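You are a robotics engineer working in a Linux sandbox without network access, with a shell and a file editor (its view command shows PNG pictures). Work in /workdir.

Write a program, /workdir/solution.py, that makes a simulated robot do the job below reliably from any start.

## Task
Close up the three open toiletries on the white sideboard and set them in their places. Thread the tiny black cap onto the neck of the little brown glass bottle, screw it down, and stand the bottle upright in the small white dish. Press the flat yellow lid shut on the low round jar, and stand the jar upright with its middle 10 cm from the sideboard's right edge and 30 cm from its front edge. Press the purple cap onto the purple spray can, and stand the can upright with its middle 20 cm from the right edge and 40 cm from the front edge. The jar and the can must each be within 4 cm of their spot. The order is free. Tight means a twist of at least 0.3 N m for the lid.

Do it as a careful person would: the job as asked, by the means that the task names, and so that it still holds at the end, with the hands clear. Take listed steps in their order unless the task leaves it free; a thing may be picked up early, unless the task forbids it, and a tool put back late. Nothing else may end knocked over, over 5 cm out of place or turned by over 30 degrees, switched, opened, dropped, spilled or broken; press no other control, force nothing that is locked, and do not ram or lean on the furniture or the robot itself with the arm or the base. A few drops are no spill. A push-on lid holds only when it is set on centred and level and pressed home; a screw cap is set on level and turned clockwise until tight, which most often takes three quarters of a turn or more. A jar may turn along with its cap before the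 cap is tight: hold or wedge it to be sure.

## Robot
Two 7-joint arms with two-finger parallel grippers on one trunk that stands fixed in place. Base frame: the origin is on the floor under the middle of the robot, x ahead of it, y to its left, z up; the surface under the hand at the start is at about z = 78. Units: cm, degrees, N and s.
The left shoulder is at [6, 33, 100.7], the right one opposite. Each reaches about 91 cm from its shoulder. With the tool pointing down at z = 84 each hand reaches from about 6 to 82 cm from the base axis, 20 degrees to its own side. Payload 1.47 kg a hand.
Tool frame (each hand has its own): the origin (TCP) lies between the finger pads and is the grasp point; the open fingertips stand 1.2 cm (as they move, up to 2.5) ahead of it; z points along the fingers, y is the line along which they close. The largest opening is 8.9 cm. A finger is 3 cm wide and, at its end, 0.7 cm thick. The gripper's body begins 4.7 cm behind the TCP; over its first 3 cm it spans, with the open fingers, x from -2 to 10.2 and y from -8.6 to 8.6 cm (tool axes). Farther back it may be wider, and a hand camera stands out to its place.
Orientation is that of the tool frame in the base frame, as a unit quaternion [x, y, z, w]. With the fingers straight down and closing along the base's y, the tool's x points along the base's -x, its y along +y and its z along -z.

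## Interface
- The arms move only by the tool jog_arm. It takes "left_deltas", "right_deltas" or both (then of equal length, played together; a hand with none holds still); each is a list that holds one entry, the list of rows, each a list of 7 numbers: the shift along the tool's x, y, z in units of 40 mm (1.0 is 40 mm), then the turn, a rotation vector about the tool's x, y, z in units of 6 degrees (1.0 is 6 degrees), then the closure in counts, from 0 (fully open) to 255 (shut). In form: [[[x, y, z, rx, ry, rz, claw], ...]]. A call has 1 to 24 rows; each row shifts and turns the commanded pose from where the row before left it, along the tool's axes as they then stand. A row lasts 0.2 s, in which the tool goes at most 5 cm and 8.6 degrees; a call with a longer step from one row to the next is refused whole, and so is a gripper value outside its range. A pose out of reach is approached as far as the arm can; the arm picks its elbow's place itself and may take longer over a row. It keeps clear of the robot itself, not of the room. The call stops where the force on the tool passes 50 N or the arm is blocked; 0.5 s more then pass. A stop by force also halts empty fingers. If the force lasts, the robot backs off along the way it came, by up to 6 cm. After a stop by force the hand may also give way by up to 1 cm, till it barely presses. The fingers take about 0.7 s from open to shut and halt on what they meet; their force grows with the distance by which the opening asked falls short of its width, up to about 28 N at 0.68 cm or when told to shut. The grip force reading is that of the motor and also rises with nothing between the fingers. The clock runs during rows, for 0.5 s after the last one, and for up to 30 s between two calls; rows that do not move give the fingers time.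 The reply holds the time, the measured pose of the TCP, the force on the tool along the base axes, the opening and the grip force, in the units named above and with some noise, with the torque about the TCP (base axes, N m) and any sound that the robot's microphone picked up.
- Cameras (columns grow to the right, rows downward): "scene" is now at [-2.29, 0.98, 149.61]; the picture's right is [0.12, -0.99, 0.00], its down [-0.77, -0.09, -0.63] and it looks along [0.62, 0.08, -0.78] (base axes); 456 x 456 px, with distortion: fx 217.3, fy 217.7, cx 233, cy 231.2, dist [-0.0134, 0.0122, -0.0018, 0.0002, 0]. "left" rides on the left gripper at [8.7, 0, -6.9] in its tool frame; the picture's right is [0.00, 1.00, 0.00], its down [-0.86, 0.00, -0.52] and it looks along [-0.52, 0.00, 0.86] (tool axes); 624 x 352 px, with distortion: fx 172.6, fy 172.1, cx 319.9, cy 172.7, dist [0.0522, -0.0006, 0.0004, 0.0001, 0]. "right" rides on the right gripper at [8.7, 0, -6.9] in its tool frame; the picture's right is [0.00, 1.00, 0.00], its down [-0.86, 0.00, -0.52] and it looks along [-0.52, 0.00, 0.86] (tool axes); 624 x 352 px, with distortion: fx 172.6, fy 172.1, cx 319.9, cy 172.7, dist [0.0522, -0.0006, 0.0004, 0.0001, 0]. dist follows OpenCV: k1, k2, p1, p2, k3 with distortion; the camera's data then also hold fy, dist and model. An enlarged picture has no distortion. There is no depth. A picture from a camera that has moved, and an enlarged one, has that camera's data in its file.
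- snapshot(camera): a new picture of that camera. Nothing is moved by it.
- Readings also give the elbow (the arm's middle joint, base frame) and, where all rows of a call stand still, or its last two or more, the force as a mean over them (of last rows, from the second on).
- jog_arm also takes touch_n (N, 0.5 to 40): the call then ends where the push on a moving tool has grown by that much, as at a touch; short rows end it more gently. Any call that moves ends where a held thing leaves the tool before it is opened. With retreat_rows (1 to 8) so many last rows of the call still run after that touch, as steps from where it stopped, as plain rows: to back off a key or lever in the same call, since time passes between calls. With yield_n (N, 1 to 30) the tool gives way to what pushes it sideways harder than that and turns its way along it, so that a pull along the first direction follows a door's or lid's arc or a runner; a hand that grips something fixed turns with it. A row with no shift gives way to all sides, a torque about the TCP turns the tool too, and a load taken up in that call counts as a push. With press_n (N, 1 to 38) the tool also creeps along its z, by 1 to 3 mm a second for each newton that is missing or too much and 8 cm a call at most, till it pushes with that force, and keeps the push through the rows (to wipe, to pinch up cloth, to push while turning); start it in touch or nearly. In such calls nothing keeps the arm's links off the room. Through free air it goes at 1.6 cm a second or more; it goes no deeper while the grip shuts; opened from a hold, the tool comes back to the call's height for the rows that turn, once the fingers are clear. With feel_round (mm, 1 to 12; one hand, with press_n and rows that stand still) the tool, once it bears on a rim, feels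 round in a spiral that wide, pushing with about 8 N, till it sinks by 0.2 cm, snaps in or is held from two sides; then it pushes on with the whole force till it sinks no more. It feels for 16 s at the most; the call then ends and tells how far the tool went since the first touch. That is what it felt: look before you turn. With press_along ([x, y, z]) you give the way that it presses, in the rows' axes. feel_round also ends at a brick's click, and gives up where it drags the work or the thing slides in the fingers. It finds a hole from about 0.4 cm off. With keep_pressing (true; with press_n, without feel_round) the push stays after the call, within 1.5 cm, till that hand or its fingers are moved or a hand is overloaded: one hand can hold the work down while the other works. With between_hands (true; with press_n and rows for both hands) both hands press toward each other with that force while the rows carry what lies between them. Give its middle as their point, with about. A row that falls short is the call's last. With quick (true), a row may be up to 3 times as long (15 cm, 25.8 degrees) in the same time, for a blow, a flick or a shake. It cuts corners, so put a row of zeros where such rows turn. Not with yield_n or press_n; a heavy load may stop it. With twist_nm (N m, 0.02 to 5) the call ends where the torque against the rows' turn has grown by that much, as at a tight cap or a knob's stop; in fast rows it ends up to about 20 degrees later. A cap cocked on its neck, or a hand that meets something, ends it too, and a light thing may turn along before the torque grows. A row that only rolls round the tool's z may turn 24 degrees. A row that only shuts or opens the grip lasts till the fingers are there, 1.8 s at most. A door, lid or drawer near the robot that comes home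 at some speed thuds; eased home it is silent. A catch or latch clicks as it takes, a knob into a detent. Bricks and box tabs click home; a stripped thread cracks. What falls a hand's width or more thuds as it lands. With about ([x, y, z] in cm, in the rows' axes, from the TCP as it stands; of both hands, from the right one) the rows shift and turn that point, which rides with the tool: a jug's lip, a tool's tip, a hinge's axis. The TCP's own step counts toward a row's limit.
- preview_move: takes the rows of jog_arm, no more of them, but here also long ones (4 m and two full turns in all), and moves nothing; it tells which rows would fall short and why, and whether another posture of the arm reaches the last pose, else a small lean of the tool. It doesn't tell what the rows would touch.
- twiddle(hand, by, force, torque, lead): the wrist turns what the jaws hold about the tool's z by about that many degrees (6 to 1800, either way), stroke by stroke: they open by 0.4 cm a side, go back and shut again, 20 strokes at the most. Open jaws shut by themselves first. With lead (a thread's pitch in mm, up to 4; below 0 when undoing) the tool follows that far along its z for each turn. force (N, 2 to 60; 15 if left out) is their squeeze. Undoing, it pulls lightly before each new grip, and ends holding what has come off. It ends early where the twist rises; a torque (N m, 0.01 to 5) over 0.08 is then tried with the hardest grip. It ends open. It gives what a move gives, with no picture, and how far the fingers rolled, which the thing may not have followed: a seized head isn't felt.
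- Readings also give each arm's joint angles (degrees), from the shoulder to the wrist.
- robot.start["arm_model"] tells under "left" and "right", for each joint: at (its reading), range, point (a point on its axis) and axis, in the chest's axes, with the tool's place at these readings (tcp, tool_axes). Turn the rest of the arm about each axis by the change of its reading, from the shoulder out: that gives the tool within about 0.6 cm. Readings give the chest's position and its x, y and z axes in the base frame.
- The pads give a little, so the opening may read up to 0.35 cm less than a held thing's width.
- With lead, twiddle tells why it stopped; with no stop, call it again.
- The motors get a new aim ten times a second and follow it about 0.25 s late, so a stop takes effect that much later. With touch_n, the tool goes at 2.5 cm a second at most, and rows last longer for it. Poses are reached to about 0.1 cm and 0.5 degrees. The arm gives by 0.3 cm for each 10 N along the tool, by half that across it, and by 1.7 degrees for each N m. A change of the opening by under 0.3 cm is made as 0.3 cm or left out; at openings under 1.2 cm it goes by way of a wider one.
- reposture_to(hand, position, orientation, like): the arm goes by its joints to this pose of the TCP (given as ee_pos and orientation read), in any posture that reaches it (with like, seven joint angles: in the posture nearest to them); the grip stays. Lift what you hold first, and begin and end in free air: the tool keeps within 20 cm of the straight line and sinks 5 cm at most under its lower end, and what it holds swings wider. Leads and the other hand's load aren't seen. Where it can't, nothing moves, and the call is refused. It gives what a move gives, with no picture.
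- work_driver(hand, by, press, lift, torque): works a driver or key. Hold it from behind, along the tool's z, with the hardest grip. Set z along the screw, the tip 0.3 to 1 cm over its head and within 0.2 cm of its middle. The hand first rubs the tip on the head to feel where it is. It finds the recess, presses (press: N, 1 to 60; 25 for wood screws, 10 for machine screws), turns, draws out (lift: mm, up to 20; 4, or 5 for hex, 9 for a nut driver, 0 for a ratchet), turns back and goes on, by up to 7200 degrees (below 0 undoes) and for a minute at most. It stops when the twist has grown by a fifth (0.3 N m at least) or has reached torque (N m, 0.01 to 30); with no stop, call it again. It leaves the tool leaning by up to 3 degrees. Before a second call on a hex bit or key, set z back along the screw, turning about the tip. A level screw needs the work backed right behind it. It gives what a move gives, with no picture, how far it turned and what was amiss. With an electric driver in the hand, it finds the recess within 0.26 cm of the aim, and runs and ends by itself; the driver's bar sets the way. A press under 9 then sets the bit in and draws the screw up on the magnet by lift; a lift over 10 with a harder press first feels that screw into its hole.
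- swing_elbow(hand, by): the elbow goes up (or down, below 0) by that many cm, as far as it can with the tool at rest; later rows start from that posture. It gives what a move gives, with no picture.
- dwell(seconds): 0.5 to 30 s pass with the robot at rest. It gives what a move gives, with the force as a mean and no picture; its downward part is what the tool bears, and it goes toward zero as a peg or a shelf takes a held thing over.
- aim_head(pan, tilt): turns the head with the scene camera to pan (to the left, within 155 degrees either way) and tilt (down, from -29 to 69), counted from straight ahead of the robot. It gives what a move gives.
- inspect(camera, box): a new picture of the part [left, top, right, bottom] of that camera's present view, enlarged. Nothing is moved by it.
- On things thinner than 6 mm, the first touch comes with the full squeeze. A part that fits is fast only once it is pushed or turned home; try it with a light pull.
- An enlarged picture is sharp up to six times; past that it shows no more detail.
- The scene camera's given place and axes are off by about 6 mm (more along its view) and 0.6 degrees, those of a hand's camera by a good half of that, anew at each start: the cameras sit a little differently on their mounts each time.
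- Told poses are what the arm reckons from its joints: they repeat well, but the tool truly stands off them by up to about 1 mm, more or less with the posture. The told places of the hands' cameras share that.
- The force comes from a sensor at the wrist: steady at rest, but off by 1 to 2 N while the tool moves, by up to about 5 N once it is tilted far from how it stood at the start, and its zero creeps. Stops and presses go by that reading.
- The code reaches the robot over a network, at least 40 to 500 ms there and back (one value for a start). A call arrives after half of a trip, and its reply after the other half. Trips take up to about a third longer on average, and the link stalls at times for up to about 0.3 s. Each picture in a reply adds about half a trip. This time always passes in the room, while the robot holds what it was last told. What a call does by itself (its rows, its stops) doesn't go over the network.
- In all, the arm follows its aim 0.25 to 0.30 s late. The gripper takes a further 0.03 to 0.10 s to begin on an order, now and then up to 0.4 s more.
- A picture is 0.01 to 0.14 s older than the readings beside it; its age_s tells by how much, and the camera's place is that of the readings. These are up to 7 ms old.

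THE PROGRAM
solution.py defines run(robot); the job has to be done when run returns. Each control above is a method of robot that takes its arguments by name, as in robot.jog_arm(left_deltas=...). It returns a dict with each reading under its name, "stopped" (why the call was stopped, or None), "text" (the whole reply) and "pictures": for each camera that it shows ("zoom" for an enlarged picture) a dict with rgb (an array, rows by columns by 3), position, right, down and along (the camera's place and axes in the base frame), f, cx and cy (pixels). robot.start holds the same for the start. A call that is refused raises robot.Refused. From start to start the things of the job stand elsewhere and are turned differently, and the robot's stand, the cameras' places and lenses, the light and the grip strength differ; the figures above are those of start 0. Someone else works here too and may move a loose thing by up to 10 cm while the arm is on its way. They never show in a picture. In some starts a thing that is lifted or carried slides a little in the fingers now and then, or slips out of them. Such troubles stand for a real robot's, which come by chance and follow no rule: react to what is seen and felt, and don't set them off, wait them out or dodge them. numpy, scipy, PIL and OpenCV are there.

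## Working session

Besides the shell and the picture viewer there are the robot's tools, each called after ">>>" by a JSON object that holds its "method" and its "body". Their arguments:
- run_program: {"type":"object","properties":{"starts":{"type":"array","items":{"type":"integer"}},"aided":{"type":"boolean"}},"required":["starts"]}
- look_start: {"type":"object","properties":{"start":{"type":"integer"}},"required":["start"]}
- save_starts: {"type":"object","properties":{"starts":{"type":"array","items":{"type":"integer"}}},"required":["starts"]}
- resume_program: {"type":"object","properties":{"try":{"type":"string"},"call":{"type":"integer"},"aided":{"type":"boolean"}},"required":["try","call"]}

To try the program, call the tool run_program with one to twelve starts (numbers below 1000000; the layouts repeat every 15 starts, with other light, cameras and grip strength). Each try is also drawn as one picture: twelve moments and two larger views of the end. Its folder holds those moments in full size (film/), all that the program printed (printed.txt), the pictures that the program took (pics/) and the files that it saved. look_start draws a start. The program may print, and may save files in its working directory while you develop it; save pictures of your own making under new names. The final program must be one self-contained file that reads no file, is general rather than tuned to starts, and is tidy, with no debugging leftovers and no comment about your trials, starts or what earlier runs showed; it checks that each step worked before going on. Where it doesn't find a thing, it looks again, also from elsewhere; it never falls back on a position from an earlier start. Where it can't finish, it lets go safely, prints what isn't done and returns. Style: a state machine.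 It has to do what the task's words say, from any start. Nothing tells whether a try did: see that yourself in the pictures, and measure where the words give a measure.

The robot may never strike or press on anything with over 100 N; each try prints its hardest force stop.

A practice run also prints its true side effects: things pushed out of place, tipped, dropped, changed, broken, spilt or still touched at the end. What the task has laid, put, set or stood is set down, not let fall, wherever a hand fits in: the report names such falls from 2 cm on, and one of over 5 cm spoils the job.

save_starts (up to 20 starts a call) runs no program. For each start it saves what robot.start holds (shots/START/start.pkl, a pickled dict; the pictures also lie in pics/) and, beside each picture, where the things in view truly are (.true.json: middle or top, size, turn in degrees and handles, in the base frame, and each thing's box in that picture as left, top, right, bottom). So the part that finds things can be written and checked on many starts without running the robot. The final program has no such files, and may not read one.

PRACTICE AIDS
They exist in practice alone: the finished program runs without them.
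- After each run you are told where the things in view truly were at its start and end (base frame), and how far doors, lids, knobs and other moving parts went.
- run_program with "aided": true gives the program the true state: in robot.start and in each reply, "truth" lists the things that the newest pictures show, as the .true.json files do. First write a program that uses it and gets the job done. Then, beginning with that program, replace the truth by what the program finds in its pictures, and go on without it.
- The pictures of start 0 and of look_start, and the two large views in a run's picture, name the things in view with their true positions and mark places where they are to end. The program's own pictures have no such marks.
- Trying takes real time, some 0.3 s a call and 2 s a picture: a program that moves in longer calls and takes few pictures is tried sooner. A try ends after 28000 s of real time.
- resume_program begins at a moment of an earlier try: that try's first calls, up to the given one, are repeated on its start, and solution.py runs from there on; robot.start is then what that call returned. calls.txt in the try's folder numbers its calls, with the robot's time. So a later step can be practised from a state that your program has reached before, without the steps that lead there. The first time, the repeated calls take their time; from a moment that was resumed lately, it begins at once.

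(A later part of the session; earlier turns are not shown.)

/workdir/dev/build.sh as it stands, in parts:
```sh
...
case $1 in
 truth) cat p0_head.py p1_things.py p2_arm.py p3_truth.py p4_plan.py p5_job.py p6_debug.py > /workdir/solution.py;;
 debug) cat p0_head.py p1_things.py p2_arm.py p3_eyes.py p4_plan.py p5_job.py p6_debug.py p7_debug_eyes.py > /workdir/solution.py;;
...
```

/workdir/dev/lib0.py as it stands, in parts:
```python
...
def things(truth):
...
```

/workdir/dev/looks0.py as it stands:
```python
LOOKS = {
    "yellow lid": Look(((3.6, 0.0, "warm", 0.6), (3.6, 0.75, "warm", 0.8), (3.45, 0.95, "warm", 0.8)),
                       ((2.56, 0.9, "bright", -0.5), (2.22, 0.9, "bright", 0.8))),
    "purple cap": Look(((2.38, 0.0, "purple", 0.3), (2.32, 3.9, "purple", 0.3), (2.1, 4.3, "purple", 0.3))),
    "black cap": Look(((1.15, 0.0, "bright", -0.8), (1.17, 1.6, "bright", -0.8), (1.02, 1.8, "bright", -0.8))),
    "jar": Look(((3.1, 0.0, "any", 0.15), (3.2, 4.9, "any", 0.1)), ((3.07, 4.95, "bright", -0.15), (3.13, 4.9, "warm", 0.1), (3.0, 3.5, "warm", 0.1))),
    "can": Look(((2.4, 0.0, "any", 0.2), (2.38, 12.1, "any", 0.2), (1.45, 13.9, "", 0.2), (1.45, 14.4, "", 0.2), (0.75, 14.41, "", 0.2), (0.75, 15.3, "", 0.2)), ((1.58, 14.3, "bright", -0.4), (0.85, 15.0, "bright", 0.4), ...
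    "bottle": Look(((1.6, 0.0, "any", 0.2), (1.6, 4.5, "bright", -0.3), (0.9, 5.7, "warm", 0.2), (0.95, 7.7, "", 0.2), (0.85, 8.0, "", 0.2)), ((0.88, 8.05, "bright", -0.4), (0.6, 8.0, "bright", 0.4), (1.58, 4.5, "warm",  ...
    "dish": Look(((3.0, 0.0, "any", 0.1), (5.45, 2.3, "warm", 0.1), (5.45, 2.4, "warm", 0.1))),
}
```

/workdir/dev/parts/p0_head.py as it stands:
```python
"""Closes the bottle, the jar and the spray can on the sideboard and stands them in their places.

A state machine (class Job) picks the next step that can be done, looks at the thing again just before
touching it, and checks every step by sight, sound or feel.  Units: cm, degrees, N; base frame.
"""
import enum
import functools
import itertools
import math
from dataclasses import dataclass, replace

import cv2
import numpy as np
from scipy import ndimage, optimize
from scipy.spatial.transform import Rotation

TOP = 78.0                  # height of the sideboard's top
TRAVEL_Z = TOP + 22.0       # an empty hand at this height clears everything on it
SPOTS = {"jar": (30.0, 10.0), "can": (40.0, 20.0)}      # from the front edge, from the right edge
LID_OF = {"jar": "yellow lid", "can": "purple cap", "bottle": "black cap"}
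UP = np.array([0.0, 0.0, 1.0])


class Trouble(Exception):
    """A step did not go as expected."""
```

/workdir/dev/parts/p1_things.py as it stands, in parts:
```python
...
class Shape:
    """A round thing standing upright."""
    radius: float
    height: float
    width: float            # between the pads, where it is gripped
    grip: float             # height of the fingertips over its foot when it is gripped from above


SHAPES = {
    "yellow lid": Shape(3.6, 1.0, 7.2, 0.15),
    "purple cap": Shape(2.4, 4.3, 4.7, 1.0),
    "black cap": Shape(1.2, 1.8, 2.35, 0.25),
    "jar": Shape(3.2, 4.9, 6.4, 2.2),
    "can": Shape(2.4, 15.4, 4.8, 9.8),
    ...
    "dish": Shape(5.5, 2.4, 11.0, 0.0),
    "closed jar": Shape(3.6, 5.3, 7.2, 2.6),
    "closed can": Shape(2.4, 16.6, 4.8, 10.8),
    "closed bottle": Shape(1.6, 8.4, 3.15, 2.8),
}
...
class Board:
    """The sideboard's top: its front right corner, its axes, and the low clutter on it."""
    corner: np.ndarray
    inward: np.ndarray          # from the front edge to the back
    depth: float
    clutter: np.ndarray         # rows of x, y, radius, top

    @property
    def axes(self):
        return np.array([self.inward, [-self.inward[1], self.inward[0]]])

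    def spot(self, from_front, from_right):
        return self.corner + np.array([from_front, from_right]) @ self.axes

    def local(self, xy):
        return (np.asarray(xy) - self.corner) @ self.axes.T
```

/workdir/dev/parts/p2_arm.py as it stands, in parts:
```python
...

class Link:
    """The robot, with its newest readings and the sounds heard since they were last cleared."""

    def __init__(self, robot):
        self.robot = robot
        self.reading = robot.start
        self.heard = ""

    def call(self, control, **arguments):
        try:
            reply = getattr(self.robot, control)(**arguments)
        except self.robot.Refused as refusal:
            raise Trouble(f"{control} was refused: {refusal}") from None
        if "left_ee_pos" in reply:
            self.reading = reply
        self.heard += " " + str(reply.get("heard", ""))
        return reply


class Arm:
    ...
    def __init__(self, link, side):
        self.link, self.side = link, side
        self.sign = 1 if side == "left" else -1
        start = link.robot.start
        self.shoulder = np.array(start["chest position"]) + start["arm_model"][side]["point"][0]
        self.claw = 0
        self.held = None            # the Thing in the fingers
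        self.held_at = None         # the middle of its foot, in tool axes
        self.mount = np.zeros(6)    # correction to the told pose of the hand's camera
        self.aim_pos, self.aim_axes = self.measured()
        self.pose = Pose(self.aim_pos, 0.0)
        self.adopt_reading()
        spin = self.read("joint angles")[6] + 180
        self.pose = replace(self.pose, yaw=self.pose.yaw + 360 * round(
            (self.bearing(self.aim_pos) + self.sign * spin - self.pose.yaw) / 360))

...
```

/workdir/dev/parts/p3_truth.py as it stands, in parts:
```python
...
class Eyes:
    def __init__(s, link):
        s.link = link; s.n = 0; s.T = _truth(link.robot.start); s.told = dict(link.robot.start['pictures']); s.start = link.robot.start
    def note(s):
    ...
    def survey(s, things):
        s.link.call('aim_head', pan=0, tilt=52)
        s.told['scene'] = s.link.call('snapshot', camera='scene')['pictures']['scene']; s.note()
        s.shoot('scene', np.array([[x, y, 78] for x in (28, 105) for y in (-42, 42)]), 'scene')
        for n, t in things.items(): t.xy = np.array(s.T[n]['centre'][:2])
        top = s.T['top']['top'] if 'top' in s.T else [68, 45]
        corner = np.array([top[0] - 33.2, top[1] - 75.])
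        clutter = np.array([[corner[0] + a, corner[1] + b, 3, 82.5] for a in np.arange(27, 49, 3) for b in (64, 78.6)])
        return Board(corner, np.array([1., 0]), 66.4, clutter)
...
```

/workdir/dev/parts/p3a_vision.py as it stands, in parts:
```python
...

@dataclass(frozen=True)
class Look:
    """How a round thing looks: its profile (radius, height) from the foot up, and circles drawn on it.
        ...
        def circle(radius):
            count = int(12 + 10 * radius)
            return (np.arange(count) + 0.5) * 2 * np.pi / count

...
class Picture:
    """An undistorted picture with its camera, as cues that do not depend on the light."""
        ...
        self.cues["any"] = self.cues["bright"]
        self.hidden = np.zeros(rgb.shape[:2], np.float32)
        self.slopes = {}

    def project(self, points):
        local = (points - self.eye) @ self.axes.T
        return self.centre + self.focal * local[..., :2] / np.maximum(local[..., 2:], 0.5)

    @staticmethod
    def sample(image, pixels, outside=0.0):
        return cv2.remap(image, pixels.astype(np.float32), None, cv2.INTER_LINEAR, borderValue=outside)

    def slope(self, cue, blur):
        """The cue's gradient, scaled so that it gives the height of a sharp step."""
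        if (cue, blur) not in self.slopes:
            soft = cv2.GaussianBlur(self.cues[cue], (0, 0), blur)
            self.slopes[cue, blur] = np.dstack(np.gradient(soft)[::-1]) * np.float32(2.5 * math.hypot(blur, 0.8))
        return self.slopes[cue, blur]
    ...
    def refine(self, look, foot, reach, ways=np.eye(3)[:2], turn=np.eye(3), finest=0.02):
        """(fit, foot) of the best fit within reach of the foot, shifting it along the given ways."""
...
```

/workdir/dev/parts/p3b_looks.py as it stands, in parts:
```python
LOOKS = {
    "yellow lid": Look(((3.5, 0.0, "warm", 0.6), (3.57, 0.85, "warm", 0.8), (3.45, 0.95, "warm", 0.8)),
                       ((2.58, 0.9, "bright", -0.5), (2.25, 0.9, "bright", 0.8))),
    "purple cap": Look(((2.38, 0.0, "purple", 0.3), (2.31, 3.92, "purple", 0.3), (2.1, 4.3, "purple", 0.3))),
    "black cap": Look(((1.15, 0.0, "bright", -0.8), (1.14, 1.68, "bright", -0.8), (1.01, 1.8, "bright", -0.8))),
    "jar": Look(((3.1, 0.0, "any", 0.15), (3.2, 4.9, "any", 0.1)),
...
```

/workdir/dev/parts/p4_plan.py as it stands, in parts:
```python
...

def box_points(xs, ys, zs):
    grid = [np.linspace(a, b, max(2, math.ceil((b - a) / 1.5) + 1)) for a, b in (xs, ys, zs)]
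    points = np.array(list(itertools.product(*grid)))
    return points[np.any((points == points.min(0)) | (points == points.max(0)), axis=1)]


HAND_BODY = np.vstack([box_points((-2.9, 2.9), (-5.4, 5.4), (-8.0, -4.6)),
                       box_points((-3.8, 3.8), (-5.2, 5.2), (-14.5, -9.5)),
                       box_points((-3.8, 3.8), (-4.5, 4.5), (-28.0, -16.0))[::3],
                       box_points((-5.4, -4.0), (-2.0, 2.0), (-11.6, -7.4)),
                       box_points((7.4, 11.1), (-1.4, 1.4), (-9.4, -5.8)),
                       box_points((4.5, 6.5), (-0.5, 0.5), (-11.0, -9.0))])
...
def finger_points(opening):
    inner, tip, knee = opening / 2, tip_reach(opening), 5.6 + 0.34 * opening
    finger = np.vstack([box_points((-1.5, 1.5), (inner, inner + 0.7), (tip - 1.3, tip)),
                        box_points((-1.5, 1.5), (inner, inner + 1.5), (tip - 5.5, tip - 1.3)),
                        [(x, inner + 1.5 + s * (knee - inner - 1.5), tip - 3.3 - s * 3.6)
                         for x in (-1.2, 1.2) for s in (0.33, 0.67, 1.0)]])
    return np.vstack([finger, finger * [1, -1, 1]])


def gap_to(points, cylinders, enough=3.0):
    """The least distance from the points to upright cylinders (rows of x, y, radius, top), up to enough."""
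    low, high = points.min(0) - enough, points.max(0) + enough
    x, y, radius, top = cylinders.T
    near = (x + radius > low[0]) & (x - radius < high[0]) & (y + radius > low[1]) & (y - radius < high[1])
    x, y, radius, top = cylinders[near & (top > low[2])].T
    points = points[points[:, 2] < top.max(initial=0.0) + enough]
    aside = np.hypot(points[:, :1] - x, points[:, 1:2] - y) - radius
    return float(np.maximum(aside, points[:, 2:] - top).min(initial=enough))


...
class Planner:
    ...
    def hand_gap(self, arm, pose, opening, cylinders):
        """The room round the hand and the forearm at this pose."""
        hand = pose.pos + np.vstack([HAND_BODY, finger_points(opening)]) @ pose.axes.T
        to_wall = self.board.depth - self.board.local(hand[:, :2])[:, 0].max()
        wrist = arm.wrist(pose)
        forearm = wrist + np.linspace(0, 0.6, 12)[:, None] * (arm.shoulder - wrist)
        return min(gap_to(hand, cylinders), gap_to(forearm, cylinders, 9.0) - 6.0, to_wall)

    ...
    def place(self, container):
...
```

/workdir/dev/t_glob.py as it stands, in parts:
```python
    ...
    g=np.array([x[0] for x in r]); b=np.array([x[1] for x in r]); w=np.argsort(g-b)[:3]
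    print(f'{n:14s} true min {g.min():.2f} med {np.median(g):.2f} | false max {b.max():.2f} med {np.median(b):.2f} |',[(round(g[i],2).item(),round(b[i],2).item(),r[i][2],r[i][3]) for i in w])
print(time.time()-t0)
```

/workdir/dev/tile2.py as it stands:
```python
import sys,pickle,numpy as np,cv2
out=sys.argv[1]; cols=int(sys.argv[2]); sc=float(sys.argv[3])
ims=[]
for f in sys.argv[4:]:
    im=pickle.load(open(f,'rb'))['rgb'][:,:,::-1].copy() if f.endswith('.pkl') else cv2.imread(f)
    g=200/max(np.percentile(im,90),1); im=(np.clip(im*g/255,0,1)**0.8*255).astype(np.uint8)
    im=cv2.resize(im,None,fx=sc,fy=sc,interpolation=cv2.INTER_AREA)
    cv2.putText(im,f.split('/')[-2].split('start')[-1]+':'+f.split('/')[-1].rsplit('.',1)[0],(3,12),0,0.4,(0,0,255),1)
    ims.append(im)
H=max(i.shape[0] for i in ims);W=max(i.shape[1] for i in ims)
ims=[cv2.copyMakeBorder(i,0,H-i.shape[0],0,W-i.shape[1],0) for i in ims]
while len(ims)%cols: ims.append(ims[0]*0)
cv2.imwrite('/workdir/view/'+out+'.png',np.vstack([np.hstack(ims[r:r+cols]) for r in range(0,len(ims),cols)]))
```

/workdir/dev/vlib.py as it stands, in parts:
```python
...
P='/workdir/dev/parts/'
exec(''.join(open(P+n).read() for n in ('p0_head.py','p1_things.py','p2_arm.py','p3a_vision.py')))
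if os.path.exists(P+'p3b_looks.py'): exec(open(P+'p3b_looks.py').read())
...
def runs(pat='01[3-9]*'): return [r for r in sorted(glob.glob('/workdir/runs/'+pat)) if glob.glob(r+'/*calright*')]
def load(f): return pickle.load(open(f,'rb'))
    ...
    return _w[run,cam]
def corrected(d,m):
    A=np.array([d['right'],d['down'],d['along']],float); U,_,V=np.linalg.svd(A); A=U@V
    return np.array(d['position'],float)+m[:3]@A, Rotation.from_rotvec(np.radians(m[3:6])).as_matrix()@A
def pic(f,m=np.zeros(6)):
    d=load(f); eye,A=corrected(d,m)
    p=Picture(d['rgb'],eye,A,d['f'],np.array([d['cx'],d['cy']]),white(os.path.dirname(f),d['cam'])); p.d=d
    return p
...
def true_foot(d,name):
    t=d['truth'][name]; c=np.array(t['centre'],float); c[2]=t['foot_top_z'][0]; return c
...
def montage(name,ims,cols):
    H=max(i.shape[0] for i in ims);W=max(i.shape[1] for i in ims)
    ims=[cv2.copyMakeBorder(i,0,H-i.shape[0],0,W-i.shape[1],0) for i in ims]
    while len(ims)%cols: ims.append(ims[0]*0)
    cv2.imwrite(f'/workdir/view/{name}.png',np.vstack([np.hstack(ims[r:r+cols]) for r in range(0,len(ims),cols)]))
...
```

```bash
cd /workdir/dev/parts; cp -r . ../parts_truth; python - <<'E'
import re
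# ---- things
s=open('p1_things.py').read()
old=s[s.index('@dataclass\nclass Thing:'):s.index('@dataclass\nclass Board:')]
new='''@dataclass(eq=False)
class Thing:
    name: str
    xy: np.ndarray = None       # where it was last seen or put
    foot: float = TOP
    lost: bool = True
    closed: bool = False        # of a container: its lid is on it,
    fast: bool = False          # the lid is pressed home or screwed tight,
    placed: bool = False        # and it stands in its place

    @property
    def kind(self):
        return "closed " + self.name if self.closed else self.name

    @property
    def shape(self):
        return SHAPES[self.kind]

    @property
    def base(self):
        return np.array([*self.xy, self.foot])


def separate(things):
    """All things but the lids that are on their containers."""
    used = [lid for name, lid in LID_OF.items() if things[name].closed]
    return [thing for name, thing in things.items() if name not in used]


'''
s=s.replace(old,new)
s=s.replace('''    depth: float
    clutter: np.ndarray         # rows of x, y, radius, top
''','''    clutter: np.ndarray = None  # rows of x, y, radius, top
    depth: float = 66.0
''')
s=s.replace('''    grip: float             # height of the fingertips over its foot when it is gripped from above

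''','''    grip: float             # height of the fingertips over its foot when it is gripped from above

    def outline(self, foot, margin=0.0):
        angles = np.linspace(0, 2 * np.pi, 16, endpoint=False)
        ring = (self.radius + margin) * np.stack([np.cos(angles), np.sin(angles), 0 * angles], 1)
        return foot + np.vstack([ring, ring + self.height * UP])

''')
open('p1_things.py','w').write(s)

# ---- hand geometry moves to the arm section
p=open('p4_plan.py').read()
geo=p[p.index('def box_points'):p.index('def gap_to')]
p=p.replace(geo,'')
open('p4_plan.py','w').write(p)
a=open('p2_arm.py').read()
a=a.replace('class Link:',geo.replace('''    return np.vstack([finger, finger * [1, -1, 1]])''','''    return finger, finger * [1, -1, 1]''')+'class Link:')
a=a.replace("        self.mount = np.zeros(6)    # correction to the told pose of the hand's camera\n","")
open('p2_arm.py','w').write(a)
p=p.replace('np.vstack([HAND_BODY, finger_points(opening)])','np.vstack([HAND_BODY, *finger_points(opening)])')
open('p4_plan.py','w').write(p)

v=open('p3a_vision.py').read()
v=v.replace('''    @staticmethod
    def sample(''','''    def hide(self, solids):
        """From now on, leaves out of account what these clouds of points cover."""
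        self.hidden[:] = 0
        for points in solids:
            cv2.fillConvexPoly(self.hidden, cv2.convexHull(self.project(points).round().astype(np.int32)), 1.0)

    @staticmethod
    def sample(''')
open('p3a_vision.py','w').write(v)
E
cat > p3c_eyes.py <<'E'
SURE = {"yellow lid": 0.36, "purple cap": 0.38, "black cap": 0.56, "jar": 0.42, "can": 0.36, "bottle": 0.36,
        "dish": 0.42, "closed jar": 0.36, "closed can": 0.38, "closed bottle": 0.42}    # least fit of a find


def told_pose(view):
    axes = Rotation.from_matrix([view["right"], view["down"], view["along"]]).as_matrix()
    return np.array(view["position"], float), axes


def corrected(eye, axes, error):
    """A camera's pose, shifted and turned by the six numbers of its mount's error."""
    return eye + error[:3] @ axes, Rotation.from_rotvec(error[3:], degrees=True).as_matrix() @ axes


class Camera:
    """Takes enlarged pictures.  view is one of its full pictures, carrier() the pose of what bears it."""

    def __init__(self, link, name, view, carrier=lambda: (np.zeros(3), np.eye(3))):
        self.link, self.name, self.carrier = link, name, carrier
        (pos, axes), (eye, own_axes) = carrier(), told_pose(view)
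        self.eye, self.axes = (eye - pos) @ axes, own_axes @ axes
        self.lens = np.array([[view["f"], 0, view["cx"]], [0, view.get("fy", view["f"]), view["cy"]], [0, 0, 1.0]])
        self.distortion = np.array(view.get("dist", np.zeros(5)), float)
        self.size = np.array(view["rgb"].shape[1::-1])
        self.error = np.zeros(6)
        self.white = None           # the colour of the sideboard, which fills most of its first picture

    def shoot(self, points):
        """A picture that takes in these points."""
        pos, axes = self.carrier()
        local = ((points - pos) @ axes - self.eye) @ self.axes.T
        rays = np.c_[np.clip(local[:, :2] / np.maximum(local[:, 2:], 0.5), -2.5, 2.5), np.ones(len(local))]
        pixels = cv2.projectPoints(rays, np.zeros(3), np.zeros(3), self.lens, self.distortion)[0][:, 0]
        low = np.clip(pixels.min(0), 0, self.size - 20)
        box = [int(edge) for edge in (*low, *np.clip(pixels.max(0), low + 20, self.size))]
        view = self.link.call("inspect", camera=self.name, box=box)["pictures"]["zoom"]
        if self.white is None:
            colours = view["rgb"].reshape(-1, 3)
            ranked = colours[np.argsort(colours.sum(1))]
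            self.white = np.median(ranked[len(ranked) // 2:len(ranked) * 9 // 10], 0)
        return Picture(view["rgb"], *corrected(*told_pose(view), self.error), view["f"],
                       np.array([view["cx"], view["cy"]]), self.white)


class Eyes:
    """Finds the things: all at once with the head's camera, and exactly with those on the hands."""

    IN_FRONT = np.array([(x, y, TOP) for x in (28.0, 105.0) for y in (-42.0, 42.0)])
    LID_TOP = 0.9 * UP

    def __init__(self, link, arms, things):
        self.things = things
        self.hands = {arm: Camera(link, arm.side, link.robot.start["pictures"][arm.side], arm.measured)
                      for arm in arms}
        link.call("aim_head", pan=0, tilt=52)
        self.head = Camera(link, "scene", link.call("snapshot", camera="scene")["pictures"]["scene"])

    def standing(self):
        return [thing for thing in separate(self.things) if all(thing is not arm.held for arm in self.hands)]

    def mask(self, picture, wanted, arm=None):
        """Hides the other things, and what is on the arm that bears the camera."""
        solids = [thing.shape.outline(thing.base, 0.3) for thing in self.standing()
                  if not thing.lost and thing is not wanted and thing.name != "dish"]
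        if arm:
            pos, axes = arm.measured()
            solids += [pos + finger @ axes.T for finger in finger_points(round(arm.read("opening"), 1))]
            solids += [arm.held.shape.outline(arm.held_foot())] if arm.held else []
        picture.hide(solids)

    def search(self, picture, thing, middles, arm=None):
        """Looks for the thing within 6 cm of the middles, and notes whether and where it is found."""
        self.mask(picture, thing, arm)
        fit, foot = max((picture.refine(LOOKS[thing.kind], np.array([*xy, thing.foot]), 6.0, finest=0.08)
                         for xy in middles), key=lambda found: found[0])
        found = fit >= SURE[thing.kind]
        if found and (thing.lost or np.linalg.norm(foot[:2] - thing.xy) > 1.3):
            thing.xy = foot[:2]
        thing.lost = not found

    def survey(self):
        """Brings all things up to date from the head's camera, and returns the board."""
        picture = self.head.shoot(self.IN_FRONT)
        board = self.find_board(picture)
        everywhere = [board.spot(a, b) for a in range(7, 60, 12) for b in range(7, 90, 12)]
        for thing in self.standing():
            if not thing.lost:
                self.search(picture, thing, [thing.xy])
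        for thing in self.standing():
            if thing.lost:
                self.search(picture, thing, everywhere)
        board.clutter = self.find_clutter(picture, board)
        return board

    @staticmethod
    def find_board(picture):
        def edge(start, outward):
            """Where the bright top ends, on the way outward from the start."""
            way = np.array([*start, TOP]) + np.arange(0, 60, 0.1)[:, None] * outward
            strip = way[:, None] + np.linspace(-9, 9, 19)[:, None] * np.cross(UP, outward)
            level = np.percentile(picture.sample(picture.cues["bright"], picture.project(strip)), 70, axis=1)
            drops = np.flatnonzero(level[:-10] - level[10:] > 0.27)
            if not len(drops):
                raise Trouble("an edge of the sideboard is not to be seen")
            return way[drops[0] + 10, :2]

        front = edge((65.0, -10.0), (-1, 0, 0))
        near, far = (edge((front[0] + ahead, 0.0), (0, -1, 0)) for ahead in (12.0, 48.0))
        inward = (far - near) / np.linalg.norm(far - near)
        return Board(near + (front - near) @ inward * inward, inward)

    def find_clutter(self, picture, board):
        """Whatever is coloured or dark on the white top, and is none of the known things."""
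        picture.hide([thing.shape.outline(thing.base + lift * UP, 1.8)
                      for thing in self.standing() if not thing.lost for lift in (0.0, 1.0)])
        bright, warm, purple = (cv2.GaussianBlur(picture.cues[cue], (0, 0), 1.5) for cue in ("bright", "warm", "purple"))
        odd = ((np.hypot(warm, purple) > 0.12) | (bright < -0.75)) * (1 - picture.hidden)
        cells = np.array([board.spot(a, b) for a in np.arange(3, board.depth - 2, 2) for b in range(3, 100, 2)])
        within = np.array([(x, y, TOP) for x in (-0.7, 0, 0.7) for y in (-0.7, 0, 0.7)])
        share = picture.sample(odd, picture.project(np.c_[cells, np.zeros(len(cells))][:, None] + within)).mean(1)
        return np.array([(*xy, 1.5, TOP + 4.8) for xy in cells[share > 0.25]]).reshape(-1, 4)

    def look_out(self, arm, xy, things):
        """Looks for the things round this point with the hand's camera."""
        picture = self.hands[arm].shoot(Shape(16.0, 6.0, 0.0, 0.0).outline(np.array([*xy, TOP])))
        for thing in things:
            self.search(picture, thing, [xy + (a, b) for a in (-6, 6) for b in (-6, 6)], arm)

    def sight(self, arm, thing, reach):
        """Measures where a thing stands that is expected within reach of its known place."""
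        picture = self.hands[arm].shoot(thing.shape.outline(thing.base, 2 * reach))
        self.mask(picture, thing, arm)
        fit, foot = picture.refine(LOOKS[thing.kind], thing.base, reach)
        if fit < SURE[thing.kind]:
            thing.lost = True
            raise Trouble(f"the {thing.name} is not where it was expected")
        thing.xy = foot[:2]
        return picture

    def measure_held(self, arm):
        """Sees how the held thing sits in the fingers, and returns how far it has slid."""
        thing, foot = arm.held, arm.held_foot()
        pos, axes = arm.measured()
        picture = self.hands[arm].shoot(np.vstack([thing.shape.outline(foot - down * UP, 1.0) for down in (0, 2)]))
        look, closing = LOOKS[thing.kind], axes[:, 1]
        _, seen = picture.refine(look, foot - UP, 2.4, np.array([UP, 0.25 * np.cross(closing, UP)]), finest=0.15)
        ray = seen + thing.shape.height * UP - picture.eye
        ray /= np.linalg.norm(ray)
        fit, seen = picture.refine(look, seen, 0.24, np.array([np.cross(closing, ray), closing, 4 * ray]), finest=0.01)
        return fit, axes.T @ (seen - foot)

    def locate_lid(self, arm, reach):
        """The camera's pose and the top of the yellow lid in its axes, the range by the lid's seeming size."""
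        lid = self.things["yellow lid"]
        picture = self.sight(arm, lid, reach)
        ray = lid.base + self.LID_TOP - picture.eye
        ways = np.array([(1, 0, 0), (0, 1, 0), 6 * ray / np.linalg.norm(ray)])
        _, foot = picture.refine(LOOKS[lid.kind], lid.base, 0.3, ways, finest=0.005)
        return picture.eye, picture.axes, picture.axes @ (foot + self.LID_TOP - picture.eye)

    def calibrate_hand(self, arm, sightings):
        """Finds the error of the camera's mount for which all sightings of the yellow lid agree."""
        lid = self.things["yellow lid"]

        def misfits(guess):
            rows = []
            for eye, axes, seen in sightings:
                eye, axes = corrected(eye, axes, guess[:6])
                due = axes @ (np.array([*guess[6:], TOP]) + self.LID_TOP - eye)
                rows += [*(due - seen * due[2] / seen[2])[:2] / 0.03, (1 - seen[2] / due[2]) / 0.004]
            return np.array([*rows, *guess[:6] / 0.4])

        best = optimize.least_squares(misfits, [*np.zeros(6), *lid.xy], loss="soft_l1", f_scale=2).x
        if np.sqrt(np.mean(misfits(best)[:-6] ** 2)) > 2.5:
            raise Trouble("the views of the yellow lid do not agree")
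        self.hands[arm].error += best[:6]
        lid.xy = best[6:]

    def calibrate_head(self):
        """Turns the head's camera so that it sees the yellow lid where the hands have found it."""
        lid = self.things["yellow lid"]
        picture = self.head.shoot(self.IN_FRONT)
        fit, foot = picture.refine(LOOKS[lid.kind], lid.base, 4.0)
        if fit < SURE[lid.kind]:
            raise Trouble("the yellow lid is not where it was expected")
        true, seen = (picture.axes @ (point - picture.eye) for point in (lid.base, foot))
        self.head.error[3:] += np.degrees(np.cross(true, seen) / (true @ seen))


E
cd ..; sed -i "s/'p3a_vision.py')))/'p3a_vision.py','p3b_looks.py','p3c_eyes.py')))/; /p3b_looks.py'): exec/d; /^else: exec/d; s/^def corrected(d,m)/def corrected_d(d,m)/; s/eye,A=corrected(d,m)/eye,A=corrected_d(d,m)/" vlib.py
cat >> vlib.py <<'E'
class FakeCam:
    def __init__(s): s.error=np.zeros(6); s.f=None
    def shoot(s,pts): s.p=pic(s.f,s.error); return s.p
class FakeArm:
    held=None
    def __init__(s,side): s.side=side; s.opening=8.87
    def set(s,d):
        eye,A=told_pose(d)
        loc=np.array([[0,1,0],[-0.8572,0,-0.515],[-0.515,0,0.8572]]); R=A.T@loc
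        s.R=R; s.p=eye-R@[8.7,0,-6.9]
    def measured(s): return s.p,s.R
    def read(s,n): return s.opening
    def held_foot(s): return s.p+s.R@s.held_at
ORDER=("yellow lid","purple cap","can","bottle","jar","dish","black cap")
def fake_eyes():
    e=Eyes.__new__(Eyes); e.things={n:Thing(n) for n in ORDER}; e.arms={s:FakeArm(s) for s in ('left','right')}
    e.hands={a:FakeCam() for a in e.arms.values()}; e.head=FakeCam(); return e
E
cat > t_survey.py <<'E'
exec(open('/workdir/dev/vlib.py').read())
ims=[]
R=runs('01[456]*')[int(sys.argv[1])::2]
for run in R:
    fs=sorted(glob.glob(run+'/*scene.pkl')); e=fake_eyes(); e.head.f=fs[0]; d=load(fs[0]); t0=time.time()
    e.survey(); t1=time.time()-t0; tf=true_foot(d,'yellow lid'); e.things['yellow lid'].xy=tf[:2]; e.calibrate_head()
    for t in e.things.values(): t.lost=True
    for f in fs[:1]+fs[1:][-1:]:
        e.head.f=f; d=load(f)
        if f!=fs[0]:
            for n in LID_OF: e.things[n].closed=True; e.things[n].lost=True
            e.things['bottle'].foot=78.8
        b=e.survey()
        err={t.name:('LOST' if t.lost else np.linalg.norm(t.xy-true_foot(d,t.name)[:2]).round(1).item()) for t in e.standing()}
        cl=b.local(b.clutter[:,:2]); odd=cl[~((cl[:,1]>58)&(cl[:,1]<88)&(cl[:,0]>20)&(cl[:,0]<58))&(cl[:,0]<60)]
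        print(run[-6:],list(err.values()),'jar spot',(b.spot(30,10)-tf[:2]-[30-11.2,-10]).round(1),'can',(b.spot(40,20)-tf[:2]-[40-11.2,0]).round(1),len(cl),odd.round().tolist(),'%.0fs'%t1)
        if len(ims)<6:
            p=e.head.p; im=p.d['rgb'][:,:,::-1].copy()
            for u,v in p.project(np.c_[b.clutter[:,:2],np.full(len(cl),78)]): cv2.circle(im,(int(u),int(v)),2,(0,0,255),-1)
            ims.append(im)
if sys.argv[1]=='0': montage('a',ims,3)
E
(OMP_NUM_THREADS=1 python t_survey.py 0 > /tmp/s0.txt 2>&1 & OMP_NUM_THREADS=1 python t_survey.py 1 > /tmp/s1.txt 2>&1; wait); cat /tmp/s0.txt /tmp/s1.txt
```

```text
start0 [0.0, 0.2, 0.3, 0.2, 0.1, 0.5, 0.1] jar spot [-0.2  0.2] can [-0.2  0.2] 51 [] 12s
start5 [0.0, 0.2, 0.1, 0.5, 0.1, 0.7, 0.1] jar spot [-0.1  0.2] can [-0.2  0.3] 55 [] 9s
start5 [0.5, 0.7, 0.3, 0.7] jar spot [ 2.5 13. ] can [-3.7 16.6] 55 [[3.0, 35.0], [3.0, 37.0], [3.0, 39.0], [3.0, 61.0], [5.0, 39.0], [5.0, 57.0], [5.0, 59.0], [5.0, 61.0], [5.0, 63.0], [7.0, 55.0], [7.0, 57.0], [7.0, 59.0], [7.0, 61.0], [7.0, 63.0], [9.0, 59.0], [9.0, 61.0], [9.0, 63.0], [9.0, 65.0], [11.0, 63.0], [11.0, 65.0], [11.0, 67.0], [13.0, 47.0], [13.0, 51.0], [13.0, 67.0], [13.0, 69.0], [15.0, 51.0], [15.0, 69.0], [45.0, 47.0], [47.0, 47.0], [47.0, 49.0], [49.0, 45.0], [49.0, 47.0], [51.0, 45.0], [51.0, 47.0], [57.0, 41.0], [57.0, 43.0], [59.0, 39.0], [59.0, 41.0]] 9s
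start7 [0.0, 0.4, 0.4, 0.3, 0.0, 0.5, 0.2] jar spot [-0.2  0.1] can [-0.2  0.1] 60 [] 10s
start7 [0.5, 0.3, 0.2, 0.5] jar spot [ 4.6 12.8] can [-1.  16.2] 40 [[43.0, 47.0], [43.0, 49.0], [45.0, 47.0], [45.0, 49.0], [47.0, 47.0], [47.0, 49.0], [49.0, 47.0], [53.0, 43.0], [53.0, 45.0], [55.0, 43.0], [55.0, 45.0], [57.0, 41.0], [57.0, 43.0], [59.0, 39.0], [59.0, 41.0], [59.0, 43.0], [59.0, 45.0], [59.0, 57.0], [59.0, 59.0]] 10s
start0 [0.0, 0.2, 0.3, 0.2, 0.0, 0.5, 0.1] jar spot [-0.2  0.2] can [-0.2  0.2] 51 [] 9s
start0 [0.4, 0.5, 0.1, 0.5] jar spot [ 2.4 13.3] can [-3.8 17. ] 34 [[3.0, 29.0], [3.0, 67.0], [3.0, 69.0], [3.0, 71.0], [3.0, 73.0], [5.0, 33.0], [5.0, 35.0], [5.0, 71.0], [5.0, 73.0], [7.0, 39.0], [47.0, 45.0], [47.0, 47.0], [49.0, 45.0], [49.0, 47.0], [51.0, 45.0], [53.0, 45.0], [53.0, 57.0], [55.0, 57.0], [57.0, 41.0], [57.0, 57.0], [59.0, 41.0], [59.0, 57.0]] 9s
tart11 [0.0, 0.3, 0.3, 0.2, 0.1, 0.4, 0.1] jar spot [-0.2  0.2] can [-0.2  0.3] 46 [] 9s
tart11 [0.4, 0.6, 0.3, 0.4] jar spot [-0.2  0.2] can [-0.2  0.3] 54 [] 9s
tart13 [0.0, 0.4, 0.4, 0.3, 0.1, 0.6, 0.2] jar spot [-0.2  0. ] can [-0.1 -0.1] 44 [] 8s
tart13 [0.5, 1.3, 0.2, 0.8] jar spot [ 4.7 13.4] can [-1.2 16.9] 64 [[3.0, 33.0], [3.0, 35.0], [3.0, 37.0], [3.0, 39.0], [3.0, 41.0], [3.0, 43.0], [3.0, 63.0], [3.0, 65.0], [3.0, 67.0], [3.0, 69.0], [3.0, 71.0], [5.0, 39.0], [5.0, 41.0], [5.0, 43.0], [5.0, 67.0], [5.0, 69.0], [5.0, 71.0], [7.0, 41.0], [7.0, 51.0], [9.0, 45.0], [9.0, 51.0], [11.0, 51.0], [13.0, 55.0], [17.0, 63.0], [19.0, 65.0], [43.0, 47.0], [43.0, 49.0], [45.0, 47.0], [45.0, 49.0], [47.0, 45.0], [47.0, 47.0], [49.0, 45.0], [49.0, 47.0], [53.0, 43.0], [55.0, 43.0], [57.0, 39.0], [57.0, 41.0], [57.0, 43.0], [59.0, 39.0], [59.0, 41.0], [59.0, 43.0], [59.0, 55.0], [59.0, 57.0]] 8s
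tart16 [0.0, 0.1, 0.1, 0.1, 59.5, 0.2, 0.1] jar spot [-0.3  0.1] can [-0.3  0.1] 37 [[27.0, 21.0], [29.0, 19.0], [29.0, 21.0], [29.0, 23.0], [31.0, 23.0]] 8s
tart16 [0.0, 0.1, 0.1, 0.2] jar spot [-0.3  0. ] can [-0.3  0. ] 54 [] 8s
tart18 [0.1, 0.3, 0.4, 0.3, 0.1, 0.2, 0.2] jar spot [-0.2  0.1] can [-0.2  0. ] 47 [] 8s
tart18 [0.3, 0.3, 0.2, 0.2] jar spot [-0.2  0.1] can [-0.2  0. ] 52 [] 8s
tart30 [0.0, 0.0, 0.1, 0.0, 0.2, 0.3, 0.1] jar spot [-0.2  0.1] can [-0.3  0.2] 52 [] 8s
tart30 [0.1, 0.3, 0.2, 0.3] jar spot [ 2.3 13.4] can [-4.  17.1] 39 [[3.0, 29.0], [3.0, 31.0], [3.0, 33.0], [3.0, 35.0], [3.0, 37.0], [3.0, 39.0], [3.0, 67.0], [3.0, 69.0], [3.0, 71.0], [3.0, 73.0], [5.0, 33.0], [5.0, 35.0], [5.0, 71.0], [5.0, 73.0], [7.0, 39.0], [9.0, 41.0], [47.0, 47.0], [49.0, 45.0], [49.0, 47.0], [51.0, 45.0], [51.0, 47.0], [53.0, 45.0], [55.0, 57.0], [57.0, 41.0], [57.0, 57.0], [59.0, 41.0], [59.0, 57.0], [59.0, 59.0]] 8s
art104 [0.0, 0.3, 0.2, 0.2, 0.2, 0.3, 0.1] jar spot [-0.2  0.2] can [-0.3  0.2] 53 [] 8s
art104 [0.4, 0.4, 0.2, 0.3] jar spot [ 2.3 13.8] can [-4.2 17.5] 28 [[3.0, 67.0], [11.0, 43.0], [47.0, 45.0], [47.0, 47.0], [49.0, 45.0], [49.0, 47.0], [51.0, 45.0], [51.0, 47.0], [53.0, 43.0], [53.0, 45.0], [53.0, 57.0], [55.0, 57.0], [57.0, 39.0], [57.0, 41.0], [57.0, 57.0], [59.0, 41.0], [59.0, 57.0]] 8s
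tart23 [0.0, 0.1, 0.4, 0.2, 0.2, 0.3, 0.1] jar spot [-0.4 -0.1] can [-0.4 -0.1] 55 [] 8s
tart23 [0.3, 0.3, 0.3, 0.3] jar spot [-0.4 -0.1] can [-0.4 -0.1] 55 [] 8s
art437 [0.0, 0.5, 0.9, 0.3, 0.3, 0.4, 0.3] jar spot [-0.4 -0.2] can [-0.4 -0.3] 56 [] 8s
art437 [0.4, 0.5, 0.3, 0.4] jar spot [ 2.4 12.9] can [-3.8 16.5] 36 [[3.0, 29.0], [3.0, 59.0], [3.0, 61.0], [3.0, 63.0], [3.0, 65.0], [3.0, 67.0], [5.0, 61.0], [5.0, 63.0], [5.0, 65.0], [5.0, 67.0], [7.0, 39.0], [47.0, 47.0], [47.0, 49.0], [49.0, 47.0], [49.0, 49.0], [51.0, 45.0], [51.0, 47.0], [53.0, 45.0], [53.0, 47.0], [55.0, 45.0], [57.0, 41.0], [59.0, 41.0], [59.0, 43.0], [59.0, 59.0]] 8s
art659 [0.0, 0.3, 0.1, 0.1, 0.2, 0.4, 0.2] jar spot [-0.3  0.1] can [-0.3  0.1] 55 [] 8s
art659 [0.2, 0.2, 0.2, 0.4] jar spot [ 2.3 13.5] can [-4.  17.1] 26 [[3.0, 67.0], [47.0, 45.0], [47.0, 47.0], [49.0, 45.0], [49.0, 47.0], [51.0, 45.0], [51.0, 47.0], [53.0, 45.0], [53.0, 57.0], [55.0, 57.0], [57.0, 41.0], [57.0, 57.0], [59.0, 41.0], [59.0, 57.0]] 8s
start4 [0.0, 0.3, 0.4, 0.3, 0.1, 0.2, 0.1] jar spot [-0.3  0.1] can [-0.3  0.1] 54 [] 10s
start4 [0.2, 0.3, 0.2, 0.2] jar spot [ 2.4 13.3] can [-3.8 17. ] 44 [[3.0, 33.0], [3.0, 35.0], [3.0, 37.0], [3.0, 39.0], [5.0, 35.0], [5.0, 37.0], [5.0, 39.0], [7.0, 39.0], [7.0, 59.0], [7.0, 61.0], [7.0, 63.0], [9.0, 39.0], [9.0, 57.0], [9.0, 59.0], [9.0, 61.0], [9.0, 63.0], [11.0, 63.0], [11.0, 65.0], [13.0, 65.0], [13.0, 67.0], [15.0, 67.0], [47.0, 45.0], [47.0, 47.0], [49.0, 45.0], [49.0, 47.0], [51.0, 45.0], [51.0, 47.0], [53.0, 45.0], [55.0, 57.0], [57.0, 41.0], [57.0, 57.0], [59.0, 41.0], [59.0, 43.0], [59.0, 57.0], [59.0, 59.0]] 10s
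start6 [0.0, 0.4, 0.5, 0.4, 0.1, 0.9, 0.2] jar spot [-0.1  0.2] can [-0.1  0.2] 52 [] 9s
start6 [0.8, 0.9, 0.3, 0.9] jar spot [ 2.5 13.2] can [-3.7 16.8] 33 [[3.0, 29.0], [3.0, 67.0], [3.0, 69.0], [5.0, 33.0], [45.0, 47.0], [47.0, 45.0], [47.0, 47.0], [49.0, 45.0], [49.0, 47.0], [51.0, 45.0], [53.0, 57.0], [55.0, 41.0], [55.0, 57.0], [57.0, 41.0], [57.0, 43.0], [57.0, 57.0], [59.0, 37.0], [59.0, 39.0], [59.0, 41.0], [59.0, 57.0]] 9s
start8 [0.0, 0.2, 0.4, 0.1, 0.3, 0.3, 0.1] jar spot [-0.3 -0. ] can [-0.3 -0. ] 54 [] 10s
start8 [0.1, 0.0, 0.1, 0.3] jar spot [-0.3 -0. ] can [-0.3 -0. ] 54 [] 10s
tart10 [0.0, 0.3, 0.6, 0.3, 0.3, 0.4, 0.1] jar spot [-0.2 -0.2] can [-0.3 -0.2] 50 [] 10s
tart10 [0.4, 0.5, 0.3, 0.4] jar spot [-0.3 -0.2] can [-0.3 -0.1] 52 [] 10s
tart12 [0.0, 0.5, 0.4, 0.2, 0.4, 0.8, 0.2] jar spot [-0.4 -0.3] can [-0.5 -0.2] 59 [] 9s
tart12 [0.5, 1.0, 0.5, 0.8] jar spot [-0.4 -0.3] can [-0.5 -0.2] 59 [] 9s
tart14 [0.0, 0.3, 0.6, 0.3, 0.3, 0.5, 0.2] jar spot [-0.3 -0.1] can [-0.4  0. ] 56 [] 9s
tart14 [0.3, 0.6, 0.3, 0.5] jar spot [ 2.3 13.9] can [-4.3 17.6] 32 [[3.0, 29.0], [3.0, 67.0], [3.0, 69.0], [5.0, 35.0], [13.0, 51.0], [15.0, 51.0], [17.0, 53.0], [47.0, 45.0], [47.0, 47.0], [49.0, 45.0], [49.0, 47.0], [51.0, 45.0], [51.0, 47.0], [53.0, 45.0], [55.0, 57.0], [57.0, 39.0], [57.0, 41.0], [57.0, 57.0], [59.0, 39.0], [59.0, 41.0], [59.0, 57.0], [59.0, 59.0]] 9s
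tart17 [0.0, 0.2, 0.2, 0.2, 0.1, 0.7, 0.1] jar spot [-0.   0.3] can [-0.1  0.3] 53 [] 8s
tart17 [0.5, 'LOST', 0.2, 0.7] jar spot [ 2.4 13.6] can [-4.  17.3] 39 [[3.0, 29.0], [3.0, 35.0], [3.0, 57.0], [3.0, 59.0], [3.0, 61.0], [3.0, 63.0], [3.0, 65.0], [5.0, 61.0], [5.0, 63.0], [5.0, 65.0], [7.0, 65.0], [15.0, 51.0], [47.0, 45.0], [47.0, 47.0], [49.0, 45.0], [49.0, 47.0], [51.0, 45.0], [53.0, 45.0], [53.0, 57.0], [55.0, 57.0], [57.0, 41.0], [57.0, 57.0], [59.0, 39.0], [59.0, 41.0], [59.0, 57.0]] 8s
tart23 [0.0, 0.1, 0.4, 0.2, 0.3, 0.4, 0.0] jar spot [-0.4 -0.1] can [-0.4 -0.1] 54 [] 8s
start9 [0.0, 0.2, 0.3, 0.1, 0.1, 0.2, 0.1] jar spot [-0.3  0. ] can [-0.3  0. ] 51 [] 8s
start9 [0.1, 0.0, 0.0, 0.2] jar spot [ 2.3 13.6] can [-4.1 17.3] 38 [[3.0, 35.0], [3.0, 59.0], [3.0, 61.0], [3.0, 63.0], [3.0, 65.0], [5.0, 35.0], [5.0, 61.0], [5.0, 63.0], [5.0, 65.0], [5.0, 67.0], [7.0, 37.0], [9.0, 39.0], [47.0, 45.0], [47.0, 47.0], [49.0, 45.0], [49.0, 47.0], [51.0, 45.0], [51.0, 47.0], [53.0, 43.0], [53.0, 45.0], [55.0, 57.0], [57.0, 39.0], [57.0, 41.0], [57.0, 57.0], [59.0, 41.0], [59.0, 57.0], [59.0, 59.0]] 8s
art215 [0.0, 0.4, 0.3, 0.4, 0.2, 0.5, 0.2] jar spot [-0.4 -0.1] can [-0.3 -0.2] 50 [] 9s
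art215 [0.3, 0.4, 0.2, 0.5] jar spot [ 2.4 12.5] can [-3.5 16. ] 43 [[3.0, 29.0], [3.0, 31.0], [3.0, 33.0], [3.0, 35.0], [3.0, 37.0], [3.0, 39.0], [5.0, 35.0], [5.0, 37.0], [5.0, 39.0], [5.0, 41.0], [7.0, 39.0], [7.0, 41.0], [7.0, 43.0], [7.0, 63.0], [9.0, 41.0], [47.0, 47.0], [47.0, 49.0], [49.0, 45.0], [49.0, 47.0], [49.0, 49.0], [51.0, 45.0], [51.0, 47.0], [53.0, 45.0], [57.0, 41.0], [57.0, 43.0], [59.0, 43.0], [59.0, 59.0]] 9s
art326 [0.0, 0.6, 0.8, 0.4, 0.2, 0.8, 0.3] jar spot [-0.2  0. ] can [-0.1 -0.1] 44 [] 9s
art326 [0.7, 1.0, 0.4, 0.8] jar spot [-0.2  0. ] can [-0.1 -0.1] 51 [] 9s
art548 [0.1, 0.6, 0.6, 0.4, 0.2, 0.6, 0.3] jar spot [-0.2  0.1] can [-0.1  0. ] 58 [] 8s
art548 [0.7, 0.6, 0.4, 0.6] jar spot [ 2.6 10.8] can [-2.5 14.1] 38 [[11.0, 47.0], [13.0, 51.0], [45.0, 49.0], [45.0, 51.0], [47.0, 49.0], [47.0, 51.0], [49.0, 47.0], [49.0, 49.0], [51.0, 47.0], [51.0, 49.0], [55.0, 45.0], [57.0, 45.0], [57.0, 47.0], [59.0, 41.0], [59.0, 43.0], [59.0, 45.0]] 8s
art760 [0.0, 0.3, 0.4, 0.3, 0.2, 0.3, 0.1] jar spot [-0.1  0.1] can [-0.2  0.1] 52 [] 8s
art760 [0.4, 0.5, 0.3, 0.3] jar spot [ 6.4 12.9] can [ 1.1 16.2] 77 [[3.0, 39.0], [3.0, 41.0], [3.0, 43.0], [3.0, 45.0], [3.0, 47.0], [3.0, 49.0], [3.0, 53.0], [3.0, 55.0], [3.0, 61.0], [3.0, 63.0], [3.0, 65.0], [3.0, 67.0], [3.0, 69.0], [5.0, 43.0], [5.0, 45.0], [5.0, 47.0], [5.0, 49.0], [5.0, 65.0], [5.0, 67.0], [5.0, 69.0], [5.0, 71.0], [5.0, 73.0], [7.0, 47.0], [7.0, 49.0], [7.0, 51.0], [7.0, 53.0], [7.0, 69.0], [7.0, 71.0], [7.0, 73.0], [9.0, 55.0], [11.0, 59.0], [39.0, 51.0], [41.0, 49.0], [41.0, 51.0], [43.0, 49.0], [43.0, 51.0], [45.0, 49.0], [51.0, 45.0], [51.0, 47.0], [53.0, 43.0], [53.0, 45.0], [55.0, 41.0], [55.0, 43.0], [55.0, 45.0], [55.0, 47.0], [57.0, 41.0], [57.0, 43.0], [57.0, 45.0], [57.0, 47.0], [57.0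, 57.0], [59.0, 41.0], [59.0, 43.0], [59.0, 45.0], [59.0, 57.0], [59.0, 59.0], [59.0, 61.0]] 8s
```

```bash
cd /workdir/dev; cat > t_false.py <<'E'
exec(open('/workdir/dev/vlib.py').read())
R=runs('01[456]*')[int(sys.argv[1])::2]; names=sys.argv[2].split(',')
res={}
for run in R:
    fs=sorted(glob.glob(run+'/*scene.pkl')); e=fake_eyes(); p=pic(fs[0]); d=p.d
    for n,t in e.things.items():
        tf=true_foot(d,n); tf[2]=78; s,ft=p.refine(LOOKS[n],tf,3.6,finest=0.08); t.xy=ft[:2]; t.lost=False; t.s=s
    b=e.find_board(p); ev=[b.spot(a,c) for a in range(7,60,12) for c in range(7,90,12)]
    for n in names:
        t=e.things[n]; k=ORDER.index(n)
        p.hide([o.shape.outline(o.base,0.3) for j,o in enumerate(e.things.values()) if j<=k and (o.name!='dish' or j==k)])
        s,ft=max((p.refine(LOOKS[n],np.array([*xy,78]),6,finest=0.08) for xy in ev),key=lambda f:f[0])
        res.setdefault(n,[]).append((round(t.s,2),round(s,2),b.local(ft[:2]).round().tolist()))
for n,r in res.items(): print(n,'true min',min(x[0] for x in r),'false',sorted([(x[1],x[0],x[2]) for x in r])[::-1][:4])
E
cat > par.sh <<'E'
#!/bin/bash
s=$1; shift
(OMP_NUM_THREADS=1 python $s 0 "$@" > /tmp/s0.txt 2>&1 & OMP_NUM_THREADS=1 python $s 1 "$@" > /tmp/s1.txt 2>&1; wait); cat /tmp/s0.txt /tmp/s1.txt
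E
chmod +x par.sh; ./par.sh t_false.py "yellow lid,purple cap,can,bottle,jar,dish,black cap"; cd ..; python dev/tile2.py a 1 2.0 runs/015_start16/001_scene.pkl
```

```text
yellow lid true min 0.53 false [(0.19, 0.7, [13.0, 51.0]), (0.19, 0.68, [14.0, 51.0]), (0.18, 0.66, [14.0, 51.0]), (0.18, 0.64, [13.0, 51.0])]
purple cap true min 0.52 false [(0.25, 0.58, [39.0, 48.0]), (0.22, 0.61, [33.0, 41.0]), (0.21, 0.56, [32.0, 40.0]), (0.2, 0.6, [37.0, 57.0])]
can true min 0.48 false [(0.24, 0.54, [36.0, 59.0]), (0.23, 0.55, [29.0, 59.0]), (0.23, 0.53, [46.0, 50.0]), (0.23, 0.49, [44.0, 48.0])]
bottle true min 0.44 false [(0.31, 0.56, [41.0, 76.0]), (0.29, 0.53, [42.0, 78.0]), (0.29, 0.44, [42.0, 77.0]), (0.28, 0.52, [42.0, 78.0])]
jar true min 0.53 false [(0.57, 0.65, [43.0, 79.0]), (0.57, 0.62, [42.0, 62.0]), (0.57, 0.61, [43.0, 78.0]), (0.57, 0.6, [42.0, 62.0])]
dish true min 0.53 false [(0.43, 0.54, [44.0, 83.0]), (0.42, 0.53, [44.0, 83.0]), (0.38, 0.69, [43.0, 83.0]), (0.37, 0.57, [43.0, 81.0])]
black cap true min 0.72 false [(0.42, 0.79, [49.0, 66.0]), (0.34, 0.75, [48.0, 84.0]), (0.34, 0.75, [33.0, 37.0]), (0.33, 0.77, [29.0, 50.0])]
yellow lid true min 0.6 false [(0.19, 0.7, [14.0, 52.0]), (0.19, 0.69, [14.0, 51.0]), (0.18, 0.69, [14.0, 51.0]), (0.18, 0.68, [13.0, 51.0])]
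purple cap true min 0.53 false [(0.25, 0.57, [23.0, 53.0]), (0.24, 0.64, [33.0, 42.0]), (0.24, 0.53, [27.0, 44.0]), (0.23, 0.62, [22.0, 47.0])]
can true min 0.47 false [(0.24, 0.5, [33.0, 59.0]), (0.24, 0.47, [35.0, 59.0]), (0.23, 0.56, [46.0, 50.0]), (0.22, 0.62, [24.0, 43.0])]
bottle true min 0.49 false [(0.28, 0.57, [42.0, 78.0]), (0.28, 0.54, [43.0, 63.0]), (0.28, 0.5, [43.0, 77.0]), (0.27, 0.56, [42.0, 78.0])]
jar true min 0.59 false [(0.59, 0.64, [44.0, 80.0]), (0.59, 0.6, [42.0, 77.0]), (0.58, 0.64, [43.0, 78.0]), (0.57, 0.64, [43.0, 64.0])]
dish true min 0.53 false [(0.51, 0.57, [45.0, 82.0]), (0.45, 0.57, [44.0, 82.0]), (0.45, 0.53, [44.0, 82.0]), (0.42, 0.62, [44.0, 82.0])]
black cap true min 0.7 false [(0.33, 0.76, [23.0, 44.0]), (0.32, 0.76, [28.0, 62.0]), (0.32, 0.73, [48.0, 79.0]), (0.31, 0.79, [28.0, 63.0])]
```

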